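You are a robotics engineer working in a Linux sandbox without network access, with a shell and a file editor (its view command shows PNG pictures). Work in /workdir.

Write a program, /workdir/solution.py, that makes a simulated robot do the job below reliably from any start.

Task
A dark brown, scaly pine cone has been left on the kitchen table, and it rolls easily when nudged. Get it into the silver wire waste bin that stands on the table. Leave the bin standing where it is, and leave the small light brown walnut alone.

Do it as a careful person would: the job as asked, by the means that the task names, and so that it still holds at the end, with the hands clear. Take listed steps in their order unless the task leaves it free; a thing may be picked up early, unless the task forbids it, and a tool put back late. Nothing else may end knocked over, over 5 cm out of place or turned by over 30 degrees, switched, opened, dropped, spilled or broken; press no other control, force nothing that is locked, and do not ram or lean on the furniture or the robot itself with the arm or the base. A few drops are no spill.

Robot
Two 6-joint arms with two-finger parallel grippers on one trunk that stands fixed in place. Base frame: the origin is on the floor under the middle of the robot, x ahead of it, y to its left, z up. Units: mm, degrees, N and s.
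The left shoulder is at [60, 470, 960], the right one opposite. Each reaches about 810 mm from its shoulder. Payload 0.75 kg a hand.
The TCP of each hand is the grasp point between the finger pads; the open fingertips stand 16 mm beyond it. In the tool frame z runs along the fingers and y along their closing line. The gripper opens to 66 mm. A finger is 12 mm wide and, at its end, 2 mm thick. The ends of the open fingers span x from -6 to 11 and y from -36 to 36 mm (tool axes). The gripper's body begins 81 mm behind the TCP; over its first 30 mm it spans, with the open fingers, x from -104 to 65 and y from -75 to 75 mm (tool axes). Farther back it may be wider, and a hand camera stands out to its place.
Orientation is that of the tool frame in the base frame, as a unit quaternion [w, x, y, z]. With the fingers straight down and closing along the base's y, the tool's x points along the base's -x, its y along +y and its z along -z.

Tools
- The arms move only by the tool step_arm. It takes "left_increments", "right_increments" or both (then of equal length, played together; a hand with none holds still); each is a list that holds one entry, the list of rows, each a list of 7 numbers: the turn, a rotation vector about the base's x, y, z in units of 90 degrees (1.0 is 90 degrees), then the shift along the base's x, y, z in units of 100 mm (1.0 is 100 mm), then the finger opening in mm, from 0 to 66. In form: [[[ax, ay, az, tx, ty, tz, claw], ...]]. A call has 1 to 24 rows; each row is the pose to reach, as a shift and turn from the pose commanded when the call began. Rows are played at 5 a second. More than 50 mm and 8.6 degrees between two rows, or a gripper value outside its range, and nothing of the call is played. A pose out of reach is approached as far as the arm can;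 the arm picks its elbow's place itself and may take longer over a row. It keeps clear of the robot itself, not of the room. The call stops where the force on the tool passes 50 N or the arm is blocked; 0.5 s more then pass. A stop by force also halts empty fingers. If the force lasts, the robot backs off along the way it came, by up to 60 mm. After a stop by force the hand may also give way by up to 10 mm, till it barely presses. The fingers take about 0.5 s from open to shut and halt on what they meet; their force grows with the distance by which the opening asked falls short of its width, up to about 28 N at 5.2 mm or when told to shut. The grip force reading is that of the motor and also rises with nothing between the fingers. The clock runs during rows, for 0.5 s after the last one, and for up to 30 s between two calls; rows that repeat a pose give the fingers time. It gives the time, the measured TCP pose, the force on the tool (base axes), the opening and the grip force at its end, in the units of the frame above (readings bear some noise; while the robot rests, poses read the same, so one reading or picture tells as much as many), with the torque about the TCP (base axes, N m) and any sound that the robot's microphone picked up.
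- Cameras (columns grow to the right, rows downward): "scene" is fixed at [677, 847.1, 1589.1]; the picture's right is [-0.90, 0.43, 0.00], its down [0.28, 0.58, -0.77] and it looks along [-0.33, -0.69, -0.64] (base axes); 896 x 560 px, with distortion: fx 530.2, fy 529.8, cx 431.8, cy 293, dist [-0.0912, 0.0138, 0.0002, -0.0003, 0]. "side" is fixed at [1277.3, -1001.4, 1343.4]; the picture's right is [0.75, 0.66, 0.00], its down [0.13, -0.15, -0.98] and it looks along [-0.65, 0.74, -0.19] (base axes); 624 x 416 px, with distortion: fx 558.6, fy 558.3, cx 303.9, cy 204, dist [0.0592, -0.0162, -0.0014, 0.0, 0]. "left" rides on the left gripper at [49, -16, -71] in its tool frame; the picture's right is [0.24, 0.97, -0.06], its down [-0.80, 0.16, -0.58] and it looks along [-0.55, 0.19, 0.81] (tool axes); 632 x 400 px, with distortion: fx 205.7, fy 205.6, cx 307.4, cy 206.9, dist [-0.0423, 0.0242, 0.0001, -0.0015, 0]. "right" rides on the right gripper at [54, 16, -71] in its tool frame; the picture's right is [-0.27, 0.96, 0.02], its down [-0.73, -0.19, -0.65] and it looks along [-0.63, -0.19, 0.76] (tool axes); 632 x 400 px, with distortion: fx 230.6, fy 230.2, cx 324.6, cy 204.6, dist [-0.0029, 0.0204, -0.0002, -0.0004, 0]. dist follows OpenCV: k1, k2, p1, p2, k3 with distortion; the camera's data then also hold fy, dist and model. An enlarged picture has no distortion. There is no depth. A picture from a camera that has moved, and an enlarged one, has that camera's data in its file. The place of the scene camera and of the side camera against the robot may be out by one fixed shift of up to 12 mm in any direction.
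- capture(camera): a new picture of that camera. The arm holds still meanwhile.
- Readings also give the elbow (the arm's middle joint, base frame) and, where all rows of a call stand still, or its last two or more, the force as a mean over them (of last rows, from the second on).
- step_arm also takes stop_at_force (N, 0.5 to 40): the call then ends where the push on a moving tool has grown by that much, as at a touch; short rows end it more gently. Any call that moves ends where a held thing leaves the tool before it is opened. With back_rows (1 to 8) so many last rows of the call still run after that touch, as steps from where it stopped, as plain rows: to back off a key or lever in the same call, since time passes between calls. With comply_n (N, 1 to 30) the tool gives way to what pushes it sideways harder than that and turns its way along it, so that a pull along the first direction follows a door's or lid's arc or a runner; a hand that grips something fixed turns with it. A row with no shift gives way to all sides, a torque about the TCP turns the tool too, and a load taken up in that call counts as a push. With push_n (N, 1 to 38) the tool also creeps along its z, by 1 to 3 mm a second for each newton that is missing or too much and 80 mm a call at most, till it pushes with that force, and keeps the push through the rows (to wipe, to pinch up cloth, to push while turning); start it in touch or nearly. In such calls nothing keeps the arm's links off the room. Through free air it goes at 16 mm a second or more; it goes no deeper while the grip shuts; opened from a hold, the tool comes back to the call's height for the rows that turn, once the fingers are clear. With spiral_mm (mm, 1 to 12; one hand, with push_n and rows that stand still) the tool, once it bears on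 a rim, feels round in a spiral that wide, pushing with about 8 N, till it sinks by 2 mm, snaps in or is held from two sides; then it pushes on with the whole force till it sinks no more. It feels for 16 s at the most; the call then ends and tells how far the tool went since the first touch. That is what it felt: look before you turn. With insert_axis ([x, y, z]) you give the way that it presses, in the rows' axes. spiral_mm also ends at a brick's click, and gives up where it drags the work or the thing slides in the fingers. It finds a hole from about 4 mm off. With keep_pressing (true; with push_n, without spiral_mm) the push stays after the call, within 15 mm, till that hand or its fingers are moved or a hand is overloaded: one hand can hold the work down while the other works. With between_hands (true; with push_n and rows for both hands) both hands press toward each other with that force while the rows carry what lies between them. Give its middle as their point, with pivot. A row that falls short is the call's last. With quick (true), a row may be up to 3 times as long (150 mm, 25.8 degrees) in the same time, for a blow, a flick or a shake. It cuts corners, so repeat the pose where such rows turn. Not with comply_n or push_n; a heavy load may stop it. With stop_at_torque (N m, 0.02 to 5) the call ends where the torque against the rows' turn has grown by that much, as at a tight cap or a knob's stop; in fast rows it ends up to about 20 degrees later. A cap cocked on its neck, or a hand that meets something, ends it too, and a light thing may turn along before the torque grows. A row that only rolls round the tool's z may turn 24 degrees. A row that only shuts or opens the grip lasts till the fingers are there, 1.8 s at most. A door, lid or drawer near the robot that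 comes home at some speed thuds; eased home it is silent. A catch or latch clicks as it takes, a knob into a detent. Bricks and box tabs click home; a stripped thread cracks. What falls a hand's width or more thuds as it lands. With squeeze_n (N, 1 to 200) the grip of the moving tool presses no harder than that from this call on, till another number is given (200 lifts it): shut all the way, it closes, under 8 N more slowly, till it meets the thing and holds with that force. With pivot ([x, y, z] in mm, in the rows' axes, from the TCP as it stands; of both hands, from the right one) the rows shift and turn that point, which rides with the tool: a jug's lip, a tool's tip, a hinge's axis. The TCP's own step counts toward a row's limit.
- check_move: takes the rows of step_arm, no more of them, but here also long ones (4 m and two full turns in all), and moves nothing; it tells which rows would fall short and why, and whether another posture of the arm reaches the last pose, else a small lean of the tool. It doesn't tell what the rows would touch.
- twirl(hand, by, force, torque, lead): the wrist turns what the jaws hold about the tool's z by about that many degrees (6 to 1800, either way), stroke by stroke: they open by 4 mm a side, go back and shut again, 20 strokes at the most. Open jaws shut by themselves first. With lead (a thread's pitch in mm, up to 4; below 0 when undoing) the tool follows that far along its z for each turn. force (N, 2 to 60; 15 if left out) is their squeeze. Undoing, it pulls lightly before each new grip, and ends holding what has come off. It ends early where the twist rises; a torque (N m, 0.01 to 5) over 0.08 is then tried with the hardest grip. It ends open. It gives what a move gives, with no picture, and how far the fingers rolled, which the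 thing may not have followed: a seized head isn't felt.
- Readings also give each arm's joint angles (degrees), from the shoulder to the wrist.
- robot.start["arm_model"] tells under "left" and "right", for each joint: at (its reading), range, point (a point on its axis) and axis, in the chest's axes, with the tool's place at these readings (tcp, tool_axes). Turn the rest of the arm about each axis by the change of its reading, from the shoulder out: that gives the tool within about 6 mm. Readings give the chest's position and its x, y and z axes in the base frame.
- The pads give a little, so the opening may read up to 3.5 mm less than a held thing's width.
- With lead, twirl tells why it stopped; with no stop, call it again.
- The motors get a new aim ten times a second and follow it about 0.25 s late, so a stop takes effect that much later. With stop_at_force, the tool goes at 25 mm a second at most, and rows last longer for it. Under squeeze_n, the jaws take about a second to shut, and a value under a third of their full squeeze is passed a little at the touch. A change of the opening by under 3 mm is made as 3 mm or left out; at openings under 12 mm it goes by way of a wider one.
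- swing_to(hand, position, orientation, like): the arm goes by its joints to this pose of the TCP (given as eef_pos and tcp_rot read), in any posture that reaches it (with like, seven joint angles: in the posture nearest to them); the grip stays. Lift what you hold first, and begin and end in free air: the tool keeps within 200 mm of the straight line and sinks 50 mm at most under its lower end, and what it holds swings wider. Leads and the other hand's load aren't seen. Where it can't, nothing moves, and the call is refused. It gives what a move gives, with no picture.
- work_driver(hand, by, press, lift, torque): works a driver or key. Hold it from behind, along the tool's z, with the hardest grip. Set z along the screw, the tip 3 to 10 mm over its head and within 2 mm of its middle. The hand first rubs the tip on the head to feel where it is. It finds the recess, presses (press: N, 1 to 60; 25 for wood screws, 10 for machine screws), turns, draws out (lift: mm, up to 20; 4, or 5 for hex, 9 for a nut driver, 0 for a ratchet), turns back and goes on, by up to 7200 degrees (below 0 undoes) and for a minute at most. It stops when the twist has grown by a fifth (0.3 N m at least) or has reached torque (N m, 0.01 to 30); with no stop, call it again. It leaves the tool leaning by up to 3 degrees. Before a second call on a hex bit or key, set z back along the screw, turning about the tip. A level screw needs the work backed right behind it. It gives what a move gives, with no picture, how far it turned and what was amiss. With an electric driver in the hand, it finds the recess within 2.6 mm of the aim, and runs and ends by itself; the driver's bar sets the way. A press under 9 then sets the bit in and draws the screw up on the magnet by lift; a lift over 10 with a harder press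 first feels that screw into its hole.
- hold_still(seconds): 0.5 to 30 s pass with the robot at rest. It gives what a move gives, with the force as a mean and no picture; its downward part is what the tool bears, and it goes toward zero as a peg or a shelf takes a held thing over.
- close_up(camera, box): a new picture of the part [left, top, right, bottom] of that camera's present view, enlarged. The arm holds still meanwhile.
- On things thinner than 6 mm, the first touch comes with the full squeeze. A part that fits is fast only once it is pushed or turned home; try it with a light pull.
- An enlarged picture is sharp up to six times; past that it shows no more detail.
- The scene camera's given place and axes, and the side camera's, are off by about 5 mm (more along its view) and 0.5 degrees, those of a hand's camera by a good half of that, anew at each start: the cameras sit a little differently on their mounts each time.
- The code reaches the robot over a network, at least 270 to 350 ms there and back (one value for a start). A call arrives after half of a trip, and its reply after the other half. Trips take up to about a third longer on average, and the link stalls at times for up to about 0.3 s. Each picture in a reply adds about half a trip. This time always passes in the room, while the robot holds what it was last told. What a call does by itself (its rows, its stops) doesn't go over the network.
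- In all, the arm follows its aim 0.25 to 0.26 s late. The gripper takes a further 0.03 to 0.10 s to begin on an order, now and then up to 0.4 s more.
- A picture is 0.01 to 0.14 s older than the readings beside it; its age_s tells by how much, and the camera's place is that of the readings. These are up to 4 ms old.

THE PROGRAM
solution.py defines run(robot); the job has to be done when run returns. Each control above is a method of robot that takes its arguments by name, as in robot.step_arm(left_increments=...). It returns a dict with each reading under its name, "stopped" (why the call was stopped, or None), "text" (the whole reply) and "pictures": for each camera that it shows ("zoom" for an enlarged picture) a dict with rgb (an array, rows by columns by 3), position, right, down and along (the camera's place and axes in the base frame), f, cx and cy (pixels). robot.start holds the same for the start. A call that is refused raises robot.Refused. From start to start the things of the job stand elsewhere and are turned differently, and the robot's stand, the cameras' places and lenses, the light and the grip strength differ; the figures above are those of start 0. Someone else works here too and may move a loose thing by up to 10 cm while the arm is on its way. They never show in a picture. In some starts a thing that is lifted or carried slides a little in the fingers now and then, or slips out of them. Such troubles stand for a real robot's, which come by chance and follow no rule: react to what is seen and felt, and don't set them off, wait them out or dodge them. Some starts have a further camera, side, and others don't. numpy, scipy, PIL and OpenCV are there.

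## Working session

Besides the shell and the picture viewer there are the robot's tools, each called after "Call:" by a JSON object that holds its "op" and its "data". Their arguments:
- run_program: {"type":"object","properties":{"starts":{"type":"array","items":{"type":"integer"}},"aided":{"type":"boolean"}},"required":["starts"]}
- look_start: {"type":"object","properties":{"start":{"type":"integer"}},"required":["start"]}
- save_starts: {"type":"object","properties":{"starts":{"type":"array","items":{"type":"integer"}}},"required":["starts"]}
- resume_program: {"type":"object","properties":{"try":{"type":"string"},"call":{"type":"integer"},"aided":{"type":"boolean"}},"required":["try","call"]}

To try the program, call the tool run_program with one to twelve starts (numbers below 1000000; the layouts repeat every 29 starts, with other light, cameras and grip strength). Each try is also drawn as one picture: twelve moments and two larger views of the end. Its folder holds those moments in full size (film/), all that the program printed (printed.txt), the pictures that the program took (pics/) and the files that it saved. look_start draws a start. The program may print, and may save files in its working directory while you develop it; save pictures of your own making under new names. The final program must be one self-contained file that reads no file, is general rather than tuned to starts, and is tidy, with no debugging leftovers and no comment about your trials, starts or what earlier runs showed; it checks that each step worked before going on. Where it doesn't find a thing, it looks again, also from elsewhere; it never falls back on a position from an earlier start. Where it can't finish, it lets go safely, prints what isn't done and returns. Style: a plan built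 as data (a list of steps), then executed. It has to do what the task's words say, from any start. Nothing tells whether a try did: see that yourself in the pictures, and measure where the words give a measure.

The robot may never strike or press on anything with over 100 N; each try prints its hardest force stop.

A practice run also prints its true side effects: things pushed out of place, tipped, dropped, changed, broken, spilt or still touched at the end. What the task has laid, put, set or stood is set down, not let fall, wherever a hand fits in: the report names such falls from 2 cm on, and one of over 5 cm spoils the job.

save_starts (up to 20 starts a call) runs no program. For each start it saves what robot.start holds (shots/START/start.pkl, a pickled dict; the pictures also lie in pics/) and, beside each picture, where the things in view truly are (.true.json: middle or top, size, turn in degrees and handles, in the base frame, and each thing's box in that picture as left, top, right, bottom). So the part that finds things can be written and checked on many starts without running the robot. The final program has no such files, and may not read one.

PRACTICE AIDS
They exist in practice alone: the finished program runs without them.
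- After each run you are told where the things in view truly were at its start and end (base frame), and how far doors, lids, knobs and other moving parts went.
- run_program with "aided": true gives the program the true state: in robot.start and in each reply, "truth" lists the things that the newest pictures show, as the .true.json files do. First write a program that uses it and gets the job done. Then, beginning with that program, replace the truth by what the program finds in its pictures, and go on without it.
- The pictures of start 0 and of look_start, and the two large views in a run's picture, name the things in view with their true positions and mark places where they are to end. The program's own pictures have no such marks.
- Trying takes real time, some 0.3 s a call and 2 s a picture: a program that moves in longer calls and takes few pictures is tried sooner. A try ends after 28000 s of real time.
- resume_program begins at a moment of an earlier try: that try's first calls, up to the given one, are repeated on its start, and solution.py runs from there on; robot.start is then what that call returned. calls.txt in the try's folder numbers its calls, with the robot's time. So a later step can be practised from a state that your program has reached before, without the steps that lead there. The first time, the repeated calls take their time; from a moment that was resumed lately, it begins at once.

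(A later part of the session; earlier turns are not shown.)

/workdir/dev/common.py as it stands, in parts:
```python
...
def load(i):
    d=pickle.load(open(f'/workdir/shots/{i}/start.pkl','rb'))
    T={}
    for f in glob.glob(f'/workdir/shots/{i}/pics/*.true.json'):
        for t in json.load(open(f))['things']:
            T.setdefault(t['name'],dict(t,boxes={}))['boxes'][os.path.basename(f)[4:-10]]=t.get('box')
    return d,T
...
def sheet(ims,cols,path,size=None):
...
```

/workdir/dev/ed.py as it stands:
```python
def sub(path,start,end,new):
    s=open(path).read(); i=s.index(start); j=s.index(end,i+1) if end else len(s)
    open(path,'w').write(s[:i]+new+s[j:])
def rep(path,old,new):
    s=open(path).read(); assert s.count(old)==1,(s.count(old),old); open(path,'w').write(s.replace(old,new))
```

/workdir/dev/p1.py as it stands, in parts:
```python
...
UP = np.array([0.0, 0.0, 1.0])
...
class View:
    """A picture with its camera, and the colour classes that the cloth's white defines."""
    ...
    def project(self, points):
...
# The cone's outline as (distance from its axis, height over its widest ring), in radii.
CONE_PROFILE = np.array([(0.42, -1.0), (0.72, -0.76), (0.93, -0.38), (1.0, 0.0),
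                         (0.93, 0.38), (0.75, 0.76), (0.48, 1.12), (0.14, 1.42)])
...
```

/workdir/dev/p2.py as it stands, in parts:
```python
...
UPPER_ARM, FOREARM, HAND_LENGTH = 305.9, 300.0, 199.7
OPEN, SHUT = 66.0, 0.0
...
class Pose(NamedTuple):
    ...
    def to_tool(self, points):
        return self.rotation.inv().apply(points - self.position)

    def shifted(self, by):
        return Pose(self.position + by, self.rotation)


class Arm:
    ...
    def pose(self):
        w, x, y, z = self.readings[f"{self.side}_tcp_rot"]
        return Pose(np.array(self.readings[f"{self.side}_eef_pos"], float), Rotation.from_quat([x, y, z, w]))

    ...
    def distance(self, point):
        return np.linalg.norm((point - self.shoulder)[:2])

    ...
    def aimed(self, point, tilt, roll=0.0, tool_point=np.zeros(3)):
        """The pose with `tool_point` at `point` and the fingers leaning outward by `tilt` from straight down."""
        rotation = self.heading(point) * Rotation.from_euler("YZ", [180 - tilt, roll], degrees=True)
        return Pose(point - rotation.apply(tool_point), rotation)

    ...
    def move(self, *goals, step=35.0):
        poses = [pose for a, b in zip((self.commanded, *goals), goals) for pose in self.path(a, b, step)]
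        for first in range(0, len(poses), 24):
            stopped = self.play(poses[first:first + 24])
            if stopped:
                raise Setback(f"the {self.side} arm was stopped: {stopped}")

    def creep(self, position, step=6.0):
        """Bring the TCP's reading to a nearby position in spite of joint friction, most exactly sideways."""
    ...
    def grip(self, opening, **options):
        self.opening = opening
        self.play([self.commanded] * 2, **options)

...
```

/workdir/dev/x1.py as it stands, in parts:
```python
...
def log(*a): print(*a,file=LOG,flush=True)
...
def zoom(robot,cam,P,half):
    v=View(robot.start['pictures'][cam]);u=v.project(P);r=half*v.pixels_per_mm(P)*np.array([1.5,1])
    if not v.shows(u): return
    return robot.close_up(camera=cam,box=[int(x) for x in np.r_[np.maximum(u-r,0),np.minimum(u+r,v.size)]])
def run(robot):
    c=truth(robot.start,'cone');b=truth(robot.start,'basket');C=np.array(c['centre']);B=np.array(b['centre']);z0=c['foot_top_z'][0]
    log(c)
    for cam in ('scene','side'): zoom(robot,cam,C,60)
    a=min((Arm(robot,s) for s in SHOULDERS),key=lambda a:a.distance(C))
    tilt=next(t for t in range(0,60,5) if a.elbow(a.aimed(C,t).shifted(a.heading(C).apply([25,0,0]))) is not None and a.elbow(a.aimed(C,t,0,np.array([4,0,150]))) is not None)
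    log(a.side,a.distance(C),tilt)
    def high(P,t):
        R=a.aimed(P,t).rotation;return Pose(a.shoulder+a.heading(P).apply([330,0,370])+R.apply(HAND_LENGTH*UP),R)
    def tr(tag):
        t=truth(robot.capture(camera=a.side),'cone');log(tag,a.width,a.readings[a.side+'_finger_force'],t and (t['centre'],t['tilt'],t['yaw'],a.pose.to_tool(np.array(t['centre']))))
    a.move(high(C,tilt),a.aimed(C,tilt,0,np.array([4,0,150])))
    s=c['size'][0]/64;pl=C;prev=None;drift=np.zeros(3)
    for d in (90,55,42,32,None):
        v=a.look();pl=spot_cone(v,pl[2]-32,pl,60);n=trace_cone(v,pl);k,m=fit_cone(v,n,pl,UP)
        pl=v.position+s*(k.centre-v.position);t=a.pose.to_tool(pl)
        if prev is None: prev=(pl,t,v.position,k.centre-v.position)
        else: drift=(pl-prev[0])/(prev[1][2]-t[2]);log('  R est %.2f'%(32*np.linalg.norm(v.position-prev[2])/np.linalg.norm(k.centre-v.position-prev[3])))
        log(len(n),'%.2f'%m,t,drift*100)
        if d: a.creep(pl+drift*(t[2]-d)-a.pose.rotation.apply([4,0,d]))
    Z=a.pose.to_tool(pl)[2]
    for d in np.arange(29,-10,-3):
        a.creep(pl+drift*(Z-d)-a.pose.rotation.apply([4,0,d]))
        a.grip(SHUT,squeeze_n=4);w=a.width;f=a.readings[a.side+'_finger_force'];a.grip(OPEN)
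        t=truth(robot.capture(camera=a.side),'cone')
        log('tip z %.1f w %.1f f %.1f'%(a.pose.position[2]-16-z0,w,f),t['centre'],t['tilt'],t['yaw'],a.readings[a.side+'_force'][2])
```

Call:
{"op": "run_program", "data": {"starts": [7,10,22], "aided": true}}

```text
start 7: the program ran to its end; ended at 118 s after 93 calls; force stops 0; side effects: the hand isn't clear of pine cone; picture: runs/006_start7/film.png
truly, at the start (base frame, mm): pine cone middle [369.0, -295.0, 797.0], turned 112.0 degrees; wire waste basket middle [426.0, 50.0, 898.0], turned -111.0 degrees
truly, at the end (base frame, mm): pine cone middle [369.0, -295.0, 797.0], turned 112.0 degrees; wire waste basket middle [426.0, 50.0, 898.0], turned -111.0 degrees; walnut middle [390.0, -397.0, 774.0], turned 6.0 degrees; gingham tablecloth middle [592.0, -69.0, 648.0], its own corners [[212.0, -561.0, 439.0], [953.0, -519.0, 327.0], [829.0, 478.0, 330.0], [160.0, 372.0, 451.0]], 42% lying open

start 10: the program ran to its end; ended at 98 s after 75 calls; force stops 0; side effects: the hand isn't clear of pine cone; picture: runs/006_start10/film.png
truly, at the start (base frame, mm): pine cone middle [334.0, -507.0, 789.0], turned 9.0 degrees; wire waste basket middle [591.0, -186.0, 890.0], turned -49.0 degrees
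truly, at the end (base frame, mm): pine cone middle [331.0, -508.0, 789.0], turned 14.0 degrees; wire waste basket middle [591.0, -186.0, 890.0], turned -49.0 degrees; walnut middle [215.0, -596.0, 768.0], turned -43.0 degrees; gingham tablecloth middle [346.0, -298.0, 642.0], its own corners [[-279.0, -341.0, 434.0], [246.0, -865.0, 318.0], [917.0, -118.0, 321.0], [391.0, 316.0, 444.0]], 42% lying open

start 22: the program ran to its end; ended at 91 s after 75 calls; force stops 0; side effects: the hand isn't clear of pine cone; picture: runs/006_start22/film.png
truly, at the start (base frame, mm): pine cone middle [487.0, 206.0, 795.0], turned -115.0 degrees; wire waste basket middle [393.0, -146.0, 884.0], turned -47.0 degrees
truly, at the end (base frame, mm): pine cone middle [494.0, 204.0, 795.0], turned -100.0 degrees; wire waste basket middle [393.0, -146.0, 884.0], turned -47.0 degrees; walnut middle [518.0, 302.0, 774.0], turned 175.0 degrees; gingham tablecloth middle [513.0, -6.0, 650.0], its own corners [[997.0, 404.0, 446.0], [238.0, 518.0, 331.0], [155.0, -522.0, 335.0], [870.0, -532.0, 458.0]], 42% lying open
```

```bash
cd /workdir; paste <(grep tip runs/006_start7/log.txt) <(grep tip runs/006_start10/log.txt) <(grep tip runs/006_start22/log.txt) | sed 's/\.0\b//g; s/tip //g'
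```

```text
z 46.2 w 49.3 f 3.7 [369, -295, 797] 0 112 -1.3	z 44.1 w 53.4 f 3.5 [334, -507, 789] 0 14 0.9	z 38 w 59.8 f 4.7 [487, 206, 795] 0 -115 2.5
z 42.9 w 51.8 f 3 [369, -295, 797] 0 112 -1.1	z 39.9 w 55.8 f 3.4 [333, -510, 791] 4 15 -1.8	z 38 w 59.9 f 3.1 [486, 205, 795] 0 -114 5.1
z 41.9 w 52.4 f 4.5 [369, -295, 797] 0 112 3.4	z 37.8 w 57.8 f 3.9 [332, -508, 789] 0 15 -2.5	z 35.2 w 61.9 f 6.5 [486, 207, 795] 0 -112 2
z 37.4 w 55.1 f 3.6 [369, -295, 797] 0 112 4	z 36 w 58.9 f 5 [332, -508, 789] 0 15 -1.8	z 30.7 w 65.2 f 3 [485, 204, 795] 0 -111 2.5
z 34.4 w 56.4 f 4.1 [369, -295, 797] 0 112 -1.1	z 32.9 w 60.4 f 5.2 [332, -508, 789] 0 15 -1.7	z 29.8 w 65 f 6.1 [486, 206, 795] 1 -110 3.4
z 31.7 w 58.3 f 3.8 [369, -295, 797] 0 112 -0.7	z 31.2 w 62.1 f 3.1 [332, -508, 789] 0 15 -1.7	z 29.7 w 64.8 f 5.8 [487, 204, 795] 1 -110 6.7
z 28.9 w 58.4 f 4.1 [369, -295, 797] 0 112 0.6	z 25.3 w 62.5 f 4.7 [332, -508, 789] 0 15 -1.3	z 29.6 w 64.8 f 6.5 [491, 203, 795] 1 -110 9.2
z 25.5 w 58.4 f 4.6 [369, -295, 797] 0 112 0.4	z 22.9 w 62.4 f 4.8 [332, -508, 789] 0 15 0.3	z 14.3 w 61.7 f 4.1 [491, 205, 795] 0 -106 0.4
z 22.5 w 58.4 f 4.7 [369, -295, 797] 0 112 0.5	z 20.8 w 62.5 f 3.7 [332, -508, 789] 0 15 0.8	z 16.5 w 62.6 f 4.2 [490, 203, 795] 0 -106 -0.2
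z 19.9 w 57.7 f 2.8 [369, -295, 797] 0 112 -0.9	z 16.9 w 61 f 5.4 [332, -508, 789] 0 15 0.3	z 20.2 w 64.3 f 3.8 [490, 204, 795] 0 -106 2.1
z 17.8 w 57 f 4.3 [369, -295, 797] 0 112 -0.2	z 13.9 w 60 f 5 [332, -508, 789] 0 15 -2.1	z 14.9 w 61.6 f 4.9 [493, 202, 795] 0 -101 3.5
z 13.5 w 55.4 f 5 [369, -295, 797] 0 112 0.6	z 12.4 w 59.4 f 4.8 [332, -508, 789] 0 15 0.5	z 10.2 w 60.5 f 2.8 [493, 202, 795] 0 -101 4.4
z 12.7 w 55.3 f 4.3 [369, -295, 797] 0 112 -0.1	z 10.8 w 59.2 f 2.1 [331, -508, 789] 0 14 -2.3	z 5.4 w 59.2 f 3.5 [494, 204, 795] 0 -100 4
```

```bash
cd /workdir/dev; python3 - <<'E'
from ed import *
sub('p1.py','CONE_PROFILE = ','DISC =','''CONE_PROFILE = np.array([(0.36, -0.96), (0.70, -0.68), (0.87, -0.45), (0.97, -0.2), (1.0, 0.0),
                         (0.97, 0.24), (0.92, 0.42), (0.82, 0.66), (0.68, 0.9), (0.3, 1.35)])
''')
rep('x1.py','key=lambda a:a.distance(C))','key=lambda a:max(a.distance(C),a.distance(B)))')
rep('x1.py',"s=c['size'][0]/64","s=c['size'][0]/65")
rep('x1.py',"(90,55,42,32,None)","(90,55,40,None)")
sub('x1.py','    for d in np.arange(29',None,'''    R=a.pose.rotation;cR=a.commanded.rotation;sg=-1 if tilt<15 else 1
    for d,x in ((30,20),(12,22),(-5,18),(-5,0)):
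        sw=Rotation.from_rotvec([0,-sg*x/210,0])
        goal=Pose(pl+drift*(Z-d)-R.apply([4,0,d]),R)
        w=a.commanded.wrist+goal.wrist-a.pose.wrist
        a.move(Pose(w+(cR*sw).apply(HAND_LENGTH*UP),cR*sw),step=5)
        a.creep(goal.wrist+(R*sw).apply(HAND_LENGTH*UP))
        tr('round %d %d %s'%(d,x,a.pose.to_tool(pl+drift*(Z-d))))
    a.grip(SHUT,squeeze_n=18);tr('grip')
    a.move(a.commanded.shifted(60*UP),step=10);tr('lift')
    a.move(high(C,tilt));tr('high')
    t=55 if a.distance(B)<650 else 70
    a.move(high(B,t));tr('over')
    a.move(a.aimed(B+[0,0,120],t));tr('in')
    for cam in ('scene','side'):
        o=zoom(robot,cam,a.pose.wrist+60*a.pose.forward,220)
    json.dump([a.side,a.pose.position.tolist(),a.pose.rotation.as_quat().tolist()],open('pose.json','w'))
    a.grip(OPEN);log(a.readings.get('heard'));a.move(high(B,t));tr('end')
''')
E
cat p1.py p2.py x1.py > ../solution.py
python3 - <<'E'
from common import *
from p1 import *
ims=[]
for i in (1,11,24,5):
    d,T=load(i);v=View(d['pictures']['scene']);im=d['pictures']['scene']['rgb'].copy()
    for z in (833,783):
        P=np.array([(-170,-590),(180,-590),(180,590),(-170,590),(-170,-590)],float)
        Q=np.vstack([np.linspace(a,b,10) for a,b in zip(P,P[1:])]);cv2.polylines(im,[v.project(np.c_[Q,np.full(len(Q),z)]).astype(np.int32)],False,(255,0,0),1)
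    ims.append(im[:400])
sheet(ims,2,'v.png',(720,322))
E
```

```text
(no output)
```

Call:
{"op": "run_program", "data": {"starts": [5,6,10,22,23], "aided": true}}

```text
start 5: the program ran to its end; ended at 74 s after 57 calls; force stops 0; side effects: none; picture: runs/007_start5/film.png
truly, at the start (base frame, mm): pine cone middle [414.0, -30.0, 787.0], turned 113.0 degrees; wire waste basket middle [497.0, 222.0, 890.0], turned 87.0 degrees
truly, at the end (base frame, mm): pine cone middle [456.0, 257.0, 779.0], turned 22.0 degrees; wire waste basket middle [497.0, 222.0, 890.0], turned 87.0 degrees

start 6: the program ran to its end; ended at 62 s after 48 calls; force stops 0; side effects: none; picture: runs/007_start6/film.png
truly, at the start (base frame, mm): pine cone middle [666.0, 390.0, 786.0], turned 40.0 degrees; wire waste basket middle [451.0, -30.0, 895.0], turned -170.0 degrees
truly, at the end (base frame, mm): pine cone middle [421.0, 1.0, 783.0], turned 47.0 degrees; wire waste basket middle [459.0, -44.0, 895.0], turned -171.0 degrees

start 10: the program ran to its end; ended at 55 s after 45 calls; force stops 0; side effects: none; picture: runs/007_start10/film.png
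truly, at the start (base frame, mm): pine cone middle [334.0, -507.0, 789.0], turned 9.0 degrees; wire waste basket middle [591.0, -186.0, 890.0], turned -49.0 degrees
truly, at the end (base frame, mm): pine cone middle [550.0, -189.0, 785.0], turned 106.0 degrees; wire waste basket middle [602.0, -179.0, 890.0], turned -49.0 degrees

start 22: the program ran to its end; ended at 57 s after 45 calls; force stops 0; side effects: none; picture: runs/007_start22/film.png
truly, at the start (base frame, mm): pine cone middle [487.0, 206.0, 795.0], turned -115.0 degrees; wire waste basket middle [393.0, -146.0, 884.0], turned -47.0 degrees
truly, at the end (base frame, mm): pine cone middle [431.0, -223.0, 793.0], turned -178.0 degrees; wire waste basket middle [413.0, -179.0, 884.0], turned -46.0 degrees

start 23: the program ran to its end; ended at 68 s after 57 calls; force stops 0; side effects: none; picture: runs/007_start23/film.png
truly, at the start (base frame, mm): pine cone middle [256.0, -74.0, 780.0], turned 29.0 degrees; wire waste basket middle [440.0, 181.0, 876.0], turned 170.0 degrees
truly, at the end (base frame, mm): pine cone middle [391.0, 189.0, 774.0], turned 47.0 degrees; wire waste basket middle [440.0, 181.0, 876.0], turned 170.0 degrees
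```

```bash
cd /workdir; for i in 5 6 10 22 23; do grep -v "^48\|name" runs/007_start$i/log.txt | sed 's/\.0\b//g; s/array//' | tr '\n' '|'; echo; echo; done
```

```text
left 612.6303942835353 15|  R est 29.91|  R est 29.60|  R est 29.32|round 30 20 [26.5 -0.6 27. ] 66 0 ([414, -30, 787], 0, 113, ([21.5, -0.1, 17.3]))|round 12 22 [26.9 -0.6 10. ] 66 0 ([414, -30, 787], 0, 113, ([22.1,  0.8,  0.4]))|round -5 18 [21.3 -0.5 -6.5] 66 0 ([414, -30, 787], 0, 113, ([ 16.6,   1.9, -16.1]))|round -5 0 [ 2.6  0.2 -9.4] 66 0 ([414, -30, 787], 0, 113, ([ -1.2,   2.5, -19.3]))|grip 53 16.3 ([414, -31, 786], 1, 113, ([ -1.5,   2.3, -18.6]))|lift 52.9 15.9 ([411, -27, 822], 2, 112, ([ -1.7,   2.2, -19.1]))|high 52 15.8 ([278, 158, 1146], 1, 108, ([  0.1,  -2.7, -19.8]))|over 49.6 16.3 ([480, 237, 1216], 40, 121, ([ -0.4,   3.2, -21.2]))|in 49.6 16.6 ([484, 242, 1025], 41, 123, ([  0. ,   8.4, -21. ]))|thud|end 65.6 0 ([456, 256, 779], 106, 24, ([369.8,   9.1, 214. ]))|

left 611.2577197876523 15|  R est 33.11|  R est 32.72|  R est 32.86|round 30 20 [26.3  0.1 28.3] 66 0.1 ([666, 390, 786], 0, 40, ([20.8, -1.4, 21.5]))|round 12 22 [26.   0.4  8.8] 66 0.1 ([666, 390, 786], 0, 40, ([20.9, -1.4,  2.1]))|round -5 18 [21.6  0.1 -7.1] 66 0 ([666, 390, 786], 0, 40, ([ 17.2,  -2.1, -13.9]))|round -5 0 [ 2.7 -0.2 -7.6] 66 0 ([666, 390, 786], 0, 40, ([ -1.1,  -2.3, -14.8]))|grip 61.6 16.1 ([666, 390, 786], 0, 40, ([ -1.2,  -2.3, -14.7]))|lift 61.6 16.4 ([661, 390, 823], 2, 40, ([ -0.6,  -2.4, -14.8]))|high 61.6 15.5 ([438, 421, 1141], 1, 40, ([ -1. ,  -1.1, -15.9]))|over 61 15.7 ([353, 86, 1219], 41, 4, ([ -5.3,  -7.2, -16.9]))|in 59.3 16 ([430, -21, 1060], 48, 5, ([ -3.9,  -9.2, -19.7]))|thud|end 66 0.1 ([421, 1, 783], 110, 47, ([275.4,  -0.9, 322.7]))|

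right 276.4868893817571 0|  R est 32.94|  R est 33.24|  R est 33.17|round 30 20 [-19.2  -0.6  28.7] 66 0 ([334, -507, 789], 0, 9, ([-19.7,   0.4,  24.5]))|round 12 22 [-19.9  -0.2  10.1] 66 0 ([334, -507, 789], 0, 9, ([-20.3,   0. ,   6.1]))|round -5 18 [-11.7  -0.4  -5.4] 66 0.1 ([334, -507, 789], 0, 9, ([-12.1,  -1. ,  -9.3]))|round -5 0 [ 3.6  0.2 -6.3] 66 0 ([334, -507, 789], 0, 9, ([  2.9,  -0.4, -10.1]))|grip 60.2 17.2 ([333, -507, 789], 0, 9, ([  3.6,  -0.5, -10.2]))|lift 60.1 17.1 ([327, -506, 840], 2, 9, ([  3.4,  -0. , -10.4]))|high 60.1 16.8 ([382, -513, 1139], 1, 11, ([  3.2,   0.8, -11.4]))|over 60.1 17.4 ([484, -245, 1216], 54, 56, ([  2.7,  -0.9, -12.3]))|in 60.1 16.7 ([578, -198, 1039], 57, 56, ([  2.5,  -4.1, -11.6]))|thud|end 66 0.1 ([550, -189, 785], 110, 106, ([287.6,  13.5, 299.6]))|

left 502.02091589892945 0|  R est 32.98|  R est 33.14|  R est 33.29|round 30 20 [-18.4   0.1  27.3] 66.1 0.1 ([487, 206, 795], 0, -115, ([-18.6,  -1.6,  19.6]))|round 12 22 [-18.3   0.3   9.5] 66.1 0.1 ([487, 206, 795], 0, -115, ([-18.3,  -0.2,   1.9]))|round -5 18 [-14.    0.1  -6.8] 66.1 0.2 ([487, 205, 795], 0, -115, ([-14.4,  -0.2, -14.4]))|round -5 0 [ 6.  -0.2 -4.6] 66.1 0 ([487, 206, 795], 0, -113, ([  5.5,   0.4, -12.2]))|grip 62.6 16.7 ([487, 206, 795], 0, -113, ([  5.5,  -0.2, -12.2]))|lift 62.6 15.8 ([482, 208, 833], 2, -113, ([  5.6,  -0.9, -13. ]))|high 62.6 16.5 ([334, 299, 1135], 1, -115, ([  7.3,  -3.2, -13. ]))|over 62.6 16.3 ([305, 29, 1251], 68, -146, ([  2.3,   2.4, -16.9]))|in 62.6 16.3 ([394, -123, 1022], 71, -145, ([  0.9,  11. , -15.2]))|thud|end 66.1 0 ([431, -223, 793], 97, -178, ([319.1,   6.5, 410.2]))|

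left 578.2317874347622 5|  R est 31.71|  R est 32.35|  R est 32.27|round 30 20 [-22.4   0.4  22.2] 65.9 0.1 ([256, -74, 780], 0, 29, ([-25.8,  -2.8,  16.2]))|round 12 22 [-18.4  -0.5  10.8] 65.9 0 ([256, -74, 780], 0, 29, ([-21.9,  -3.7,   5.5]))|round -5 18 [-13.6  -0.5  -7.5] 65.9 0 ([256, -74, 780], 0, 29, ([-17.2,  -3.8, -12.1]))|round -5 0 [ 2.4 -0.5 -5.8] 65.9 0.1 ([256, -74, 780], 0, 28, ([ -1.6,  -3.7, -10.2]))|grip 63.5 16 ([257, -73, 781], 0, 29, ([ -1. ,  -3.7, -10.1]))|lift 63.5 16.6 ([257, -70, 818], 3, 28, ([ -1.5,  -2.9, -10.7]))|high 63.5 16.3 ([178, 142, 1133], 1, 28, ([ -1.3,  -3.4, -11.9]))|over 62.9 15.7 ([447, 176, 1212], 45, 60, ([ -2.5,  -1.4, -14.8]))|in 62.9 16.4 ([431, 188, 1011], 47, 59, ([ -2.2,  -0.6, -13.8]))|thud|end 65.9 0.1 ([391, 189, 774], 109, 47, ([393.1, -24.9, 204.7]))|
```

View /workdir/dev/v.png

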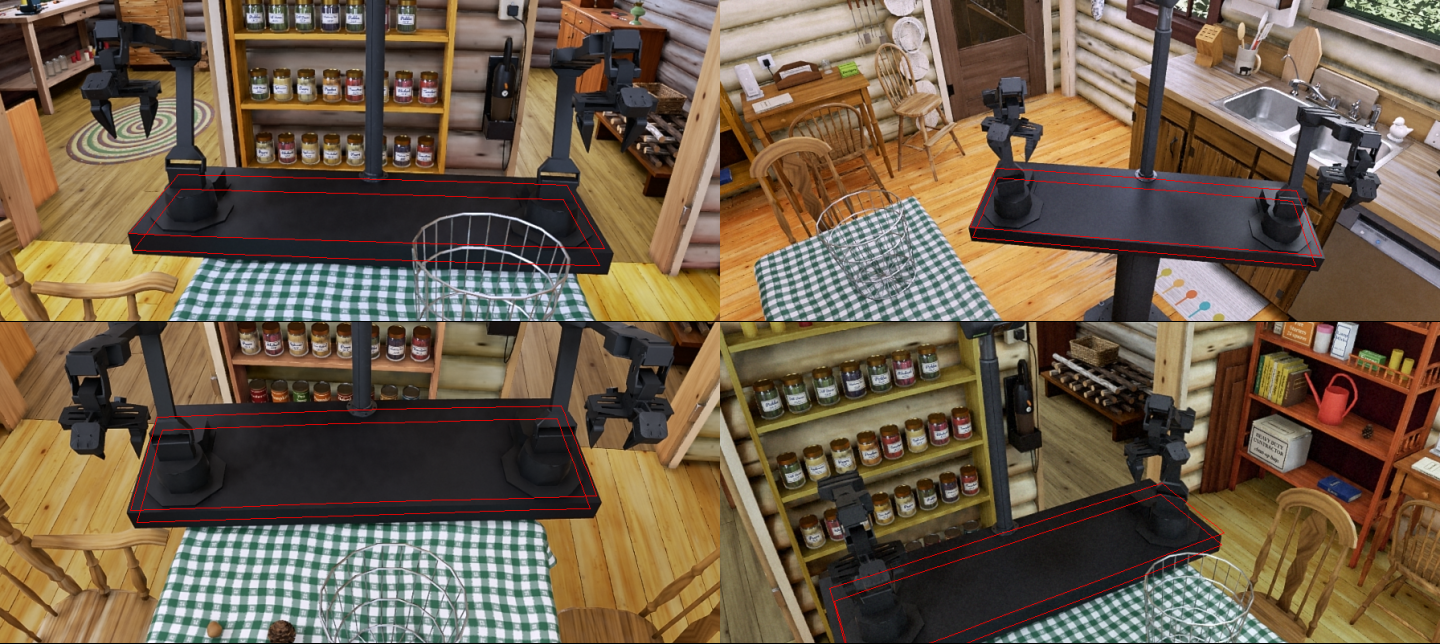

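```bash
cd /workdir && cat dev/p1.py
```

```text
"""Get the pine cone into the wire waste bin, leaving the bin and the walnut where they are.

Units are millimetres and degrees; places are in the robot's base frame unless told otherwise.
"""
from dataclasses import dataclass, field, replace
from functools import cached_property
from itertools import product
from typing import Callable, NamedTuple

import cv2
import numpy as np
from scipy.ndimage import map_coordinates
from scipy.optimize import least_squares, minimize
from scipy.spatial.transform import Rotation

UP = np.array([0.0, 0.0, 1.0])
USUAL_TABLE_HEIGHT = 750.0      # only where the search begins: the real height is measured
WORK_AREA = ((150.0, 1000.0), (-1200.0, 1200.0))


def unit(vectors):
    return vectors / (np.linalg.norm(vectors, axis=-1, keepdims=True) + 1e-12)


def circle(count, phase=0.0):
    angles = phase + np.arange(count) * 2 * np.pi / count
    return np.c_[np.cos(angles), np.sin(angles)]


def grid(*axes):
    return np.stack(np.meshgrid(*axes, indexing="ij"), -1).reshape(-1, len(axes)).astype(float)


def places(height, step, near=None, within=0.0):
    """Points on a level plane: over the whole work area, or round one place."""
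    spans = WORK_AREA if near is None else [(v - within, v + within) for v in near[:2]]
    return grid(*[np.arange(low, high + 1, step) for low, high in spans], [height])


def climb(score, start, steps):
    """The parameters near `start` at which `score` is highest, and that score."""
    simplex = np.vstack([np.zeros(len(start)), np.eye(len(start))])
    best = minimize(lambda x: -score(start + x * steps), simplex[0], method="Nelder-Mead",
                    options=dict(initial_simplex=simplex, xatol=0.03, fatol=1e-3))
    return start + best.x * steps, -best.fun


# ------------------------------------------------------------------------------------ pictures

def sample(image, pixels):
    """Interpolated values of a one-channel image; zero outside it."""
    return map_coordinates(image, [pixels[..., 1], pixels[..., 0]], order=1, output=np.float32)


class View:
    """A picture with its camera, and the colour classes that the cloth's white defines."""

    def __init__(self, picture):
        self.rgb = np.asarray(picture["rgb"], np.float32)
        self.size = np.array(self.rgb.shape[1::-1])
        self.position = np.array(picture["position"], float)
        self.axes = Rotation.from_matrix([picture[k] for k in ("right", "down", "along")]).as_matrix()
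        self.focal = np.array([picture["f"], picture.get("fy", picture["f"])], float)
        self.middle = np.array([picture["cx"], picture["cy"]], float)
        self.dist = np.array(picture.get("dist", np.zeros(5)), float)

    def project(self, points):
        seen = (np.asarray(points) - self.position) @ self.axes.T
        depth = np.maximum(seen[..., 2], 1.0)
        x, y = seen[..., 0] / depth, seen[..., 1] / depth
        k1, k2, p1, p2, k3 = self.dist
        r2 = np.minimum(x * x + y * y, np.sum((0.6 * self.size / self.focal) ** 2))
        radial = 1 + r2 * (k1 + r2 * (k2 + r2 * k3)) + np.clip(2 * (p1 * y + p2 * x), -0.1, 0.1)
        return np.stack([x * radial + p2 * r2, y * radial + p1 * r2], -1) * self.focal + self.middle

    def rays(self, pixels):
        bent = (np.reshape(pixels, (-1, 1, 2)) - self.middle) / self.focal
        flat = cv2.undistortPoints(bent, np.eye(3), self.dist)[:, 0]
        return unit(np.c_[flat, np.ones(len(flat))] @ self.axes)

    def normals(self, points, directions):
        """Unit vectors in the picture, across the lines through `points` along `directions`."""
        along = unit(self.project(points + 0.1 * unit(directions)) - self.project(points))
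        return np.stack([along[..., 1], -along[..., 0]], -1)

    def shows(self, pixels, margin=0):
        return np.all((pixels >= margin) & (pixels <= self.size - 1 - margin), -1)

    def pixels_per_mm(self, point):
        return self.focal[0] / max((point - self.position) @ self.axes[2], 50.0)

    def hull(self, pixels):
        mask = np.zeros(self.size[::-1], np.uint8)
        if len(pixels):
            cv2.fillConvexPoly(mask, cv2.convexHull(np.round(pixels).astype(np.int32)), 1)
        return mask > 0

    def around(self, points, offsets):
        """Pixels of `offsets` (mm, across the line of sight) round each of `points`."""
        sight = unit(points - self.position)
        right = unit(np.cross(self.axes[1], sight))
        frame = np.stack([right, np.cross(sight, right)], -2)
        return self.project(points[..., None, :] + offsets @ frame)

    @cached_property
    def cloth(self):
        """The convex part of the picture that the green checked tablecloth covers."""
        red, green, blue = np.moveaxis(cv2.GaussianBlur(self.rgb, (0, 0), 0.8), -1, 0)
        greens = (green > 1.2 * red + 6) & (green > 0.9 * blue) & (blue > 0.85 * red)
        corners = self.project(places(USUAL_TABLE_HEIGHT, 20))
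        greens &= self.hull(corners[self.shows(corners, -self.size[0])])
        square = 25 * self.focal[0] * max(-self.axes[2, 2], 0.4) / max(self.position[2] - USUAL_TABLE_HEIGHT, 120)
        density = cv2.blur(greens.astype(np.float32), (2 * int(square) + 1,) * 2)
        labels = cv2.connectedComponents((density > 0.08).astype(np.uint8))[1]
        sizes = np.bincount(labels[greens], minlength=labels.max() + 1)
        kept = greens & (labels > 0) & (sizes >= 0.1 * sizes.max())[labels]
        return self.hull(np.argwhere(kept)[:, ::-1])

    @cached_property
    def colours(self):
        """The picture as a share of the colour of the cloth's white squares."""
        smooth = cv2.GaussianBlur(self.rgb, (0, 0), 0.8)
        cloth = smooth[self.cloth] if self.cloth.any() else np.full((1, 3), 210, np.float32)
        light = cloth.min(1)
        return smooth / np.maximum(np.median(cloth[light >= np.percentile(light, 90)], 0), 30)

    @cached_property
    def redness(self):
        red, green = self.colours[..., 0], self.colours[..., 1]
        return (red - green) / (red + green + 0.03)

    @cached_property
    def green(self):
        return (self.redness < -0.04) & (self.colours[..., 1] - self.colours[..., 0] > 0.035)

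    @cached_property
    def brown(self):
        return self.redness > 0.07

    @cached_property
    def dark_brown(self):
        return self.brown & (self.colours[..., 0] < 0.62)


# ----------------------------------------------------------------------------- cone and walnut

USUAL_CONE_RADIUS = 32.0
# The cone's outline as (distance from its axis, height over its widest ring), in radii.
CONE_PROFILE = np.array([(0.36, -0.96), (0.70, -0.68), (0.87, -0.45), (0.97, -0.2), (1.0, 0.0),
                         (0.97, 0.24), (0.92, 0.42), (0.82, 0.66), (0.68, 0.9), (0.3, 1.35)])
DISC = np.vstack([circle(4) * 0.3, circle(9) * 0.65, circle(14) * 0.95])


@dataclass
class Cone:
    centre: np.ndarray                  # the middle of its widest ring
    axis: np.ndarray = field(default_factory=UP.copy)
    radius: float = USUAL_CONE_RADIUS
    slimness: float = 1.0

    @property
    def upright(self):
        return self.axis[2] > 0.7

    def extent(self, directions):
        """How far the cone stands out from its centre along each unit direction."""
        along = np.asarray(directions) @ self.axis
        parts = np.stack([np.sqrt(np.maximum(1 - along ** 2, 0)), along * self.slimness], -1)
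        return self.radius * (parts @ CONE_PROFILE.T).max(-1)


def spot_blob(view, points, colour, inner, outer):
    """The one of `points` that best looks like a disc of `colour` on the cloth, and how well."""
    likely = view.cloth & cv2.dilate(colour.astype(np.uint8), np.ones((7, 7)))
    points = points[sample(likely, view.project(points)) > 0]
    if not len(points):
        return None, 0.0
    ring = view.around(points, np.vstack([circle(20) * outer, circle(20, 0.15) * (outer + 8)]))
    filled = sample(colour, view.around(points, DISC * inner)).mean(1)
    on_cloth = np.minimum(sample(view.green, ring).mean(1) / 0.4, 1)
    scores = on_cloth * (filled - 0.8 * sample(colour, ring).mean(1))
    best = points[scores.argmax()]
    equals = (scores >= scores.max() - 0.04) & (np.linalg.norm(points - best, axis=1) < outer)
    return points[equals].mean(0), scores.max()


def spot_cone(view, table, near=None, within=0.0, least=0.6):
    """Roughly where a picture shows the cone on the table, or None."""
    points = places(table + USUAL_CONE_RADIUS, 6, near, within)
    place, score = spot_blob(view, points, view.dark_brown, 25, 48)
    return place if score >= least else None


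def spot_walnut(view, table, cone):
    """Where a picture shows the walnut, or None."""
    points = places(table + 16, 5, cone, 450)
    beside_cone = np.linalg.norm(np.cross(points - view.position, unit(cone - view.position)), axis=1) > 45
    place, score = spot_blob(view, points[beside_cone], view.brown, 13, 27)
    return place if score >= 0.6 else None


def trace_cone(view, place):
    """Normals of the planes through the camera that touch the cone's outline in front of the cloth."""
    window = view.hull(view.around(place, circle(24) * 54)).astype(np.uint8)
    scale = view.pixels_per_mm(place)
    mask = cv2.morphologyEx(window & view.dark_brown, cv2.MORPH_OPEN, np.ones((3, 3)))
    reach = 2 * int(3 * scale) + 1
    joined = cv2.morphologyEx(mask, cv2.MORPH_CLOSE, cv2.getStructuringElement(cv2.MORPH_ELLIPSE, (reach, reach)))
    contours = cv2.findContours(joined, cv2.RETR_EXTERNAL, cv2.CHAIN_APPROX_NONE)[0]
    if not contours:
        return np.empty((0, 3))
    contour = max(contours, key=cv2.contourArea)[:, 0]
    outward = circle(48)
    tips = contour[(contour @ outward.T).argmax(0)].astype(float)

    def beyond(distances):
        return tips[:, None] + outward[:, None] * distances[:, None]

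    outside = beyond(np.arange(4.0, 8.0))
    light = view.rgb[..., 1]
    shifts = np.arange(-1.0, 3.6, 0.25)
    rise = sample(light, beyond(shifts + 1)) - sample(light, beyond(shifts - 1))
    clear = view.shows(outside).all(1) & (sample(view.dark_brown, outside).mean(1) < 0.3)
    tips += outward * np.where(rise.max(1) > 12, shifts[rise.argmax(1)], 0.0)[:, None]
    tangent = outward @ [[0, 1], [-1, 0]]
    return unit(np.cross(view.rays(tips + tangent), view.rays(tips - tangent)))[clear]


def fit_cone(view, normals, place, axis):
    """The cone of the usual radius, leaning about like `axis`, that fits an outline; and the misfit."""
    def build(x):
        return Cone(x[:3], unit(axis + x[3:6]), slimness=x[6])

    def gaps(x):
        cone = build(x)
        return normals @ (cone.centre - view.position) + cone.extent(normals)

    give = np.array([0.06, 0.06, 0.06] if axis[2] > 0.7 else [1.0, 1.0, 0.15])
    fit = least_squares(lambda x: np.r_[gaps(x), x[3:6] / give, (x[6] - 1) / 0.08],
                        np.r_[place, 0, 0, 0, 1], loss="soft_l1", f_scale=1.5, x_scale=[20] * 3 + [1] * 4)
    return build(fit.x), np.sqrt(2 * fit.cost / len(normals))


# ------------------------------------------------------------------------------------- fingers

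# Edges round the tip of an open finger as its hand's camera sees them (tool frame, y mirrored).
FINGER_EDGES = np.array([[(-11.0, 35.7, -14.0), (-0.6, 33.0, 16.0)],
                         [(-0.6, 33.0, 16.0), (9.1, 33.0, 16.0)],
                         [(9.1, 34.7, 16.0), (15.3, 47.3, -14.0)]])


def camera_error(view, tcp, rotation):
    """How far a hand's camera sits from its stated place (tool frame), judged by the open fingers."""
    shares = np.linspace(0.08, 0.92, 10)[:, None]
    edges = [edge * [1, side, 1] for side in (-1, 1) for edge in FINGER_EDGES[:, ::side]]
    points = tcp + rotation.apply(np.vstack([a + shares * (b - a) for a, b in edges]))
    across = view.normals(points, rotation.apply(np.repeat([b - a for a, b in edges], len(shares), 0)))
    light = np.sqrt(cv2.GaussianBlur(view.rgb.max(2), (0, 0), 0.5))

    def contrast(shift, gap):
        pixels = view.project(points - rotation.apply(shift)[..., None, :])
        return (sample(light, pixels + gap * across) - sample(light, pixels - gap * across)).mean(-1)

    shifts = grid(*[np.arange(-9, 10)] * 3)
    shift, score = climb(lambda s: contrast(s, 1.0), shifts[contrast(shifts, 2.5).argmax()], 0.7)
    return shift if score > 1.0 else None


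# ----------------------------------------------------------------------------------------- bin

# The bin's wire rings as (radius, height), in rim radii, and the counts of its sides and uprights.
BIN_RINGS = np.array([(0.795, 0.02), (0.868, 0.775), (0.942, 1.56), (1.0, 2.125)])
BIN_SIDES, BIN_UPRIGHTS = 16, 22


@dataclass
class Bin:
    foot: np.ndarray                    # the middle of its floor, on the table
    radius: float                       # of its rim

    @property
    def top(self):
        return self.foot[2] + BIN_RINGS[-1, 1] * self.radius

    def radius_at(self, height):
        return self.radius * np.interp((height - self.foot[2]) / self.radius, BIN_RINGS[:, 1], BIN_RINGS[:, 0])

    def holds(self, points):
        off_axis = np.linalg.norm(points[..., :2] - self.foot[:2], axis=-1)
        return (off_axis < self.radius_at(points[..., 2])) & (points[..., 2] < self.top)

    def wall_distance(self, points):
        off_axis = np.linalg.norm(points[..., :2] - self.foot[:2], axis=-1)
        over = np.maximum(points[..., 2] - self.top, 0)
        return np.hypot(off_axis - 0.99 * self.radius_at(points[..., 2]), over) - 3.5


def bin_wires(turn=None):
    """Points and directions along the wires of a bin of radius 1; only its rings if the turn is unknown."""
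    def corners(ring, count):
        return np.c_[ring[0] * circle(count, turn or 0.0), np.full(count, ring[1])]

    def along(starts, ends, count):
        shares = (np.arange(count)[:, None, None] + 0.5) / count
        return (starts + shares * (ends - starts)).reshape(-1, 3), np.tile(ends - starts, (count, 1))

    if turn is None:
        rings = [corners(ring * [0.99, 1], 36) for ring in BIN_RINGS]
        wires = [along(ring, np.roll(ring, 1, 0), 1) for ring in rings]
    else:
        rings = [corners(ring, BIN_SIDES) for ring in BIN_RINGS]
        wires = [along(ring, np.roll(ring, 1, 0), 5) for ring in rings]
        wires.append(along(corners(BIN_RINGS[0], BIN_UPRIGHTS), corners(BIN_RINGS[-1], BIN_UPRIGHTS), 10))
    return [np.vstack(part) for part in zip(*wires)]


class WireMap:
    """How much each pixel looks like a thin line, for each direction of the line."""
    DIRECTIONS = 12

    def __init__(self, view, scale, slack):
        self.view = view
        image = cv2.GaussianBlur(np.log(view.rgb + 25), (0, 0), max(0.5, 0.8 * scale))
        half = max(1.8, 4 * scale)
        maps = []
        for normal in circle(2 * self.DIRECTIONS)[:self.DIRECTIONS]:
            tangent = half * np.array([-normal[1], normal[0]])
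            line = sum(self.shifted(image, k * tangent) for k in (-1, -0.5, 0, 0.5, 1)) / 5
            sides = (line - self.shifted(line, half * normal)) * (line - self.shifted(line, -half * normal))
            maps.append(np.tanh(np.sqrt(np.maximum(sides.mean(2), 0)) / 0.12))
        maps = np.array(maps)
        self.maps = np.array([cv2.GaussianBlur(m, (0, 0), max(0.5, slack * scale)) for m in maps - maps.mean(0)])

    @staticmethod
    def shifted(image, by):
        return cv2.warpAffine(image, np.c_[np.eye(2), by], image.shape[1::-1], borderMode=cv2.BORDER_REPLICATE)

    def support(self, bins, wires):
        """Mean line strength along the wires of bins given as rows (x, y, z, radius)."""
        points = bins[..., None, :3] + bins[..., None, 3:4] * wires[0]
        pixels, normals = self.view.project(points), self.view.normals(points, wires[1])
        angle = np.arctan2(normals[..., 1], normals[..., 0])
        layer = np.round(angle / np.pi * self.DIRECTIONS) % self.DIRECTIONS
        shown = self.view.shows(pixels)
        pixels[..., 1] += layer * self.view.size[1]
        values = sample(self.maps.reshape(-1, self.view.size[0]), pixels) * shown
        return values.sum(-1) / np.maximum(shown.sum(-1), 0.75 * shown.shape[-1])


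def spot_bin(view, table, near=None, within=0.0):
    """The wire bin that a picture supports best, and how strongly."""
    feet = places(table, 8, near, within)
    feet = feet[view.shows(view.project(feet + 130 * UP))]
    if near is None:
        floor = np.c_[DISC * 130, np.zeros(len(DISC))]
        feet = feet[sample(view.green, view.project(feet[:, None] + floor)).mean(1) > 0.12]
    if not len(feet):
        return None, 0.0
    scale = view.pixels_per_mm(np.median(feet, 0) + 130 * UP)
    coarse, fine, rings = WireMap(view, scale, 3.0), WireMap(view, scale, 0.8), bin_wires()
    bins = np.vstack([np.c_[feet, np.full(len(feet), radius)] for radius in np.arange(108, 146, 4)])
    scores = np.concatenate([coarse.support(part, rings) for part in np.array_split(bins, len(bins) // 2000 + 1)])

    def score(x, turned):
        return fine.support(np.r_[x[:2], table, x[2]], bin_wires(x[3]) if turned else rings)

    fits = []
    for rough in bins[np.argsort(-scores)[:8]]:
        x, _ = climb(lambda x: score(x, False), rough[[0, 1, 3]], np.array([3, 3, 1.5]))
        turn = max(np.arange(0, np.pi, 0.02), key=lambda t: score(np.r_[x, t], True))
        fits.append(climb(lambda x: score(x, True), np.r_[x, turn], np.array([1, 1, 0.5, 0.01])))
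    x, best = max(fits, key=lambda fit: fit[1])
    return Bin(np.r_[x[:2], table], x[2]), best
```

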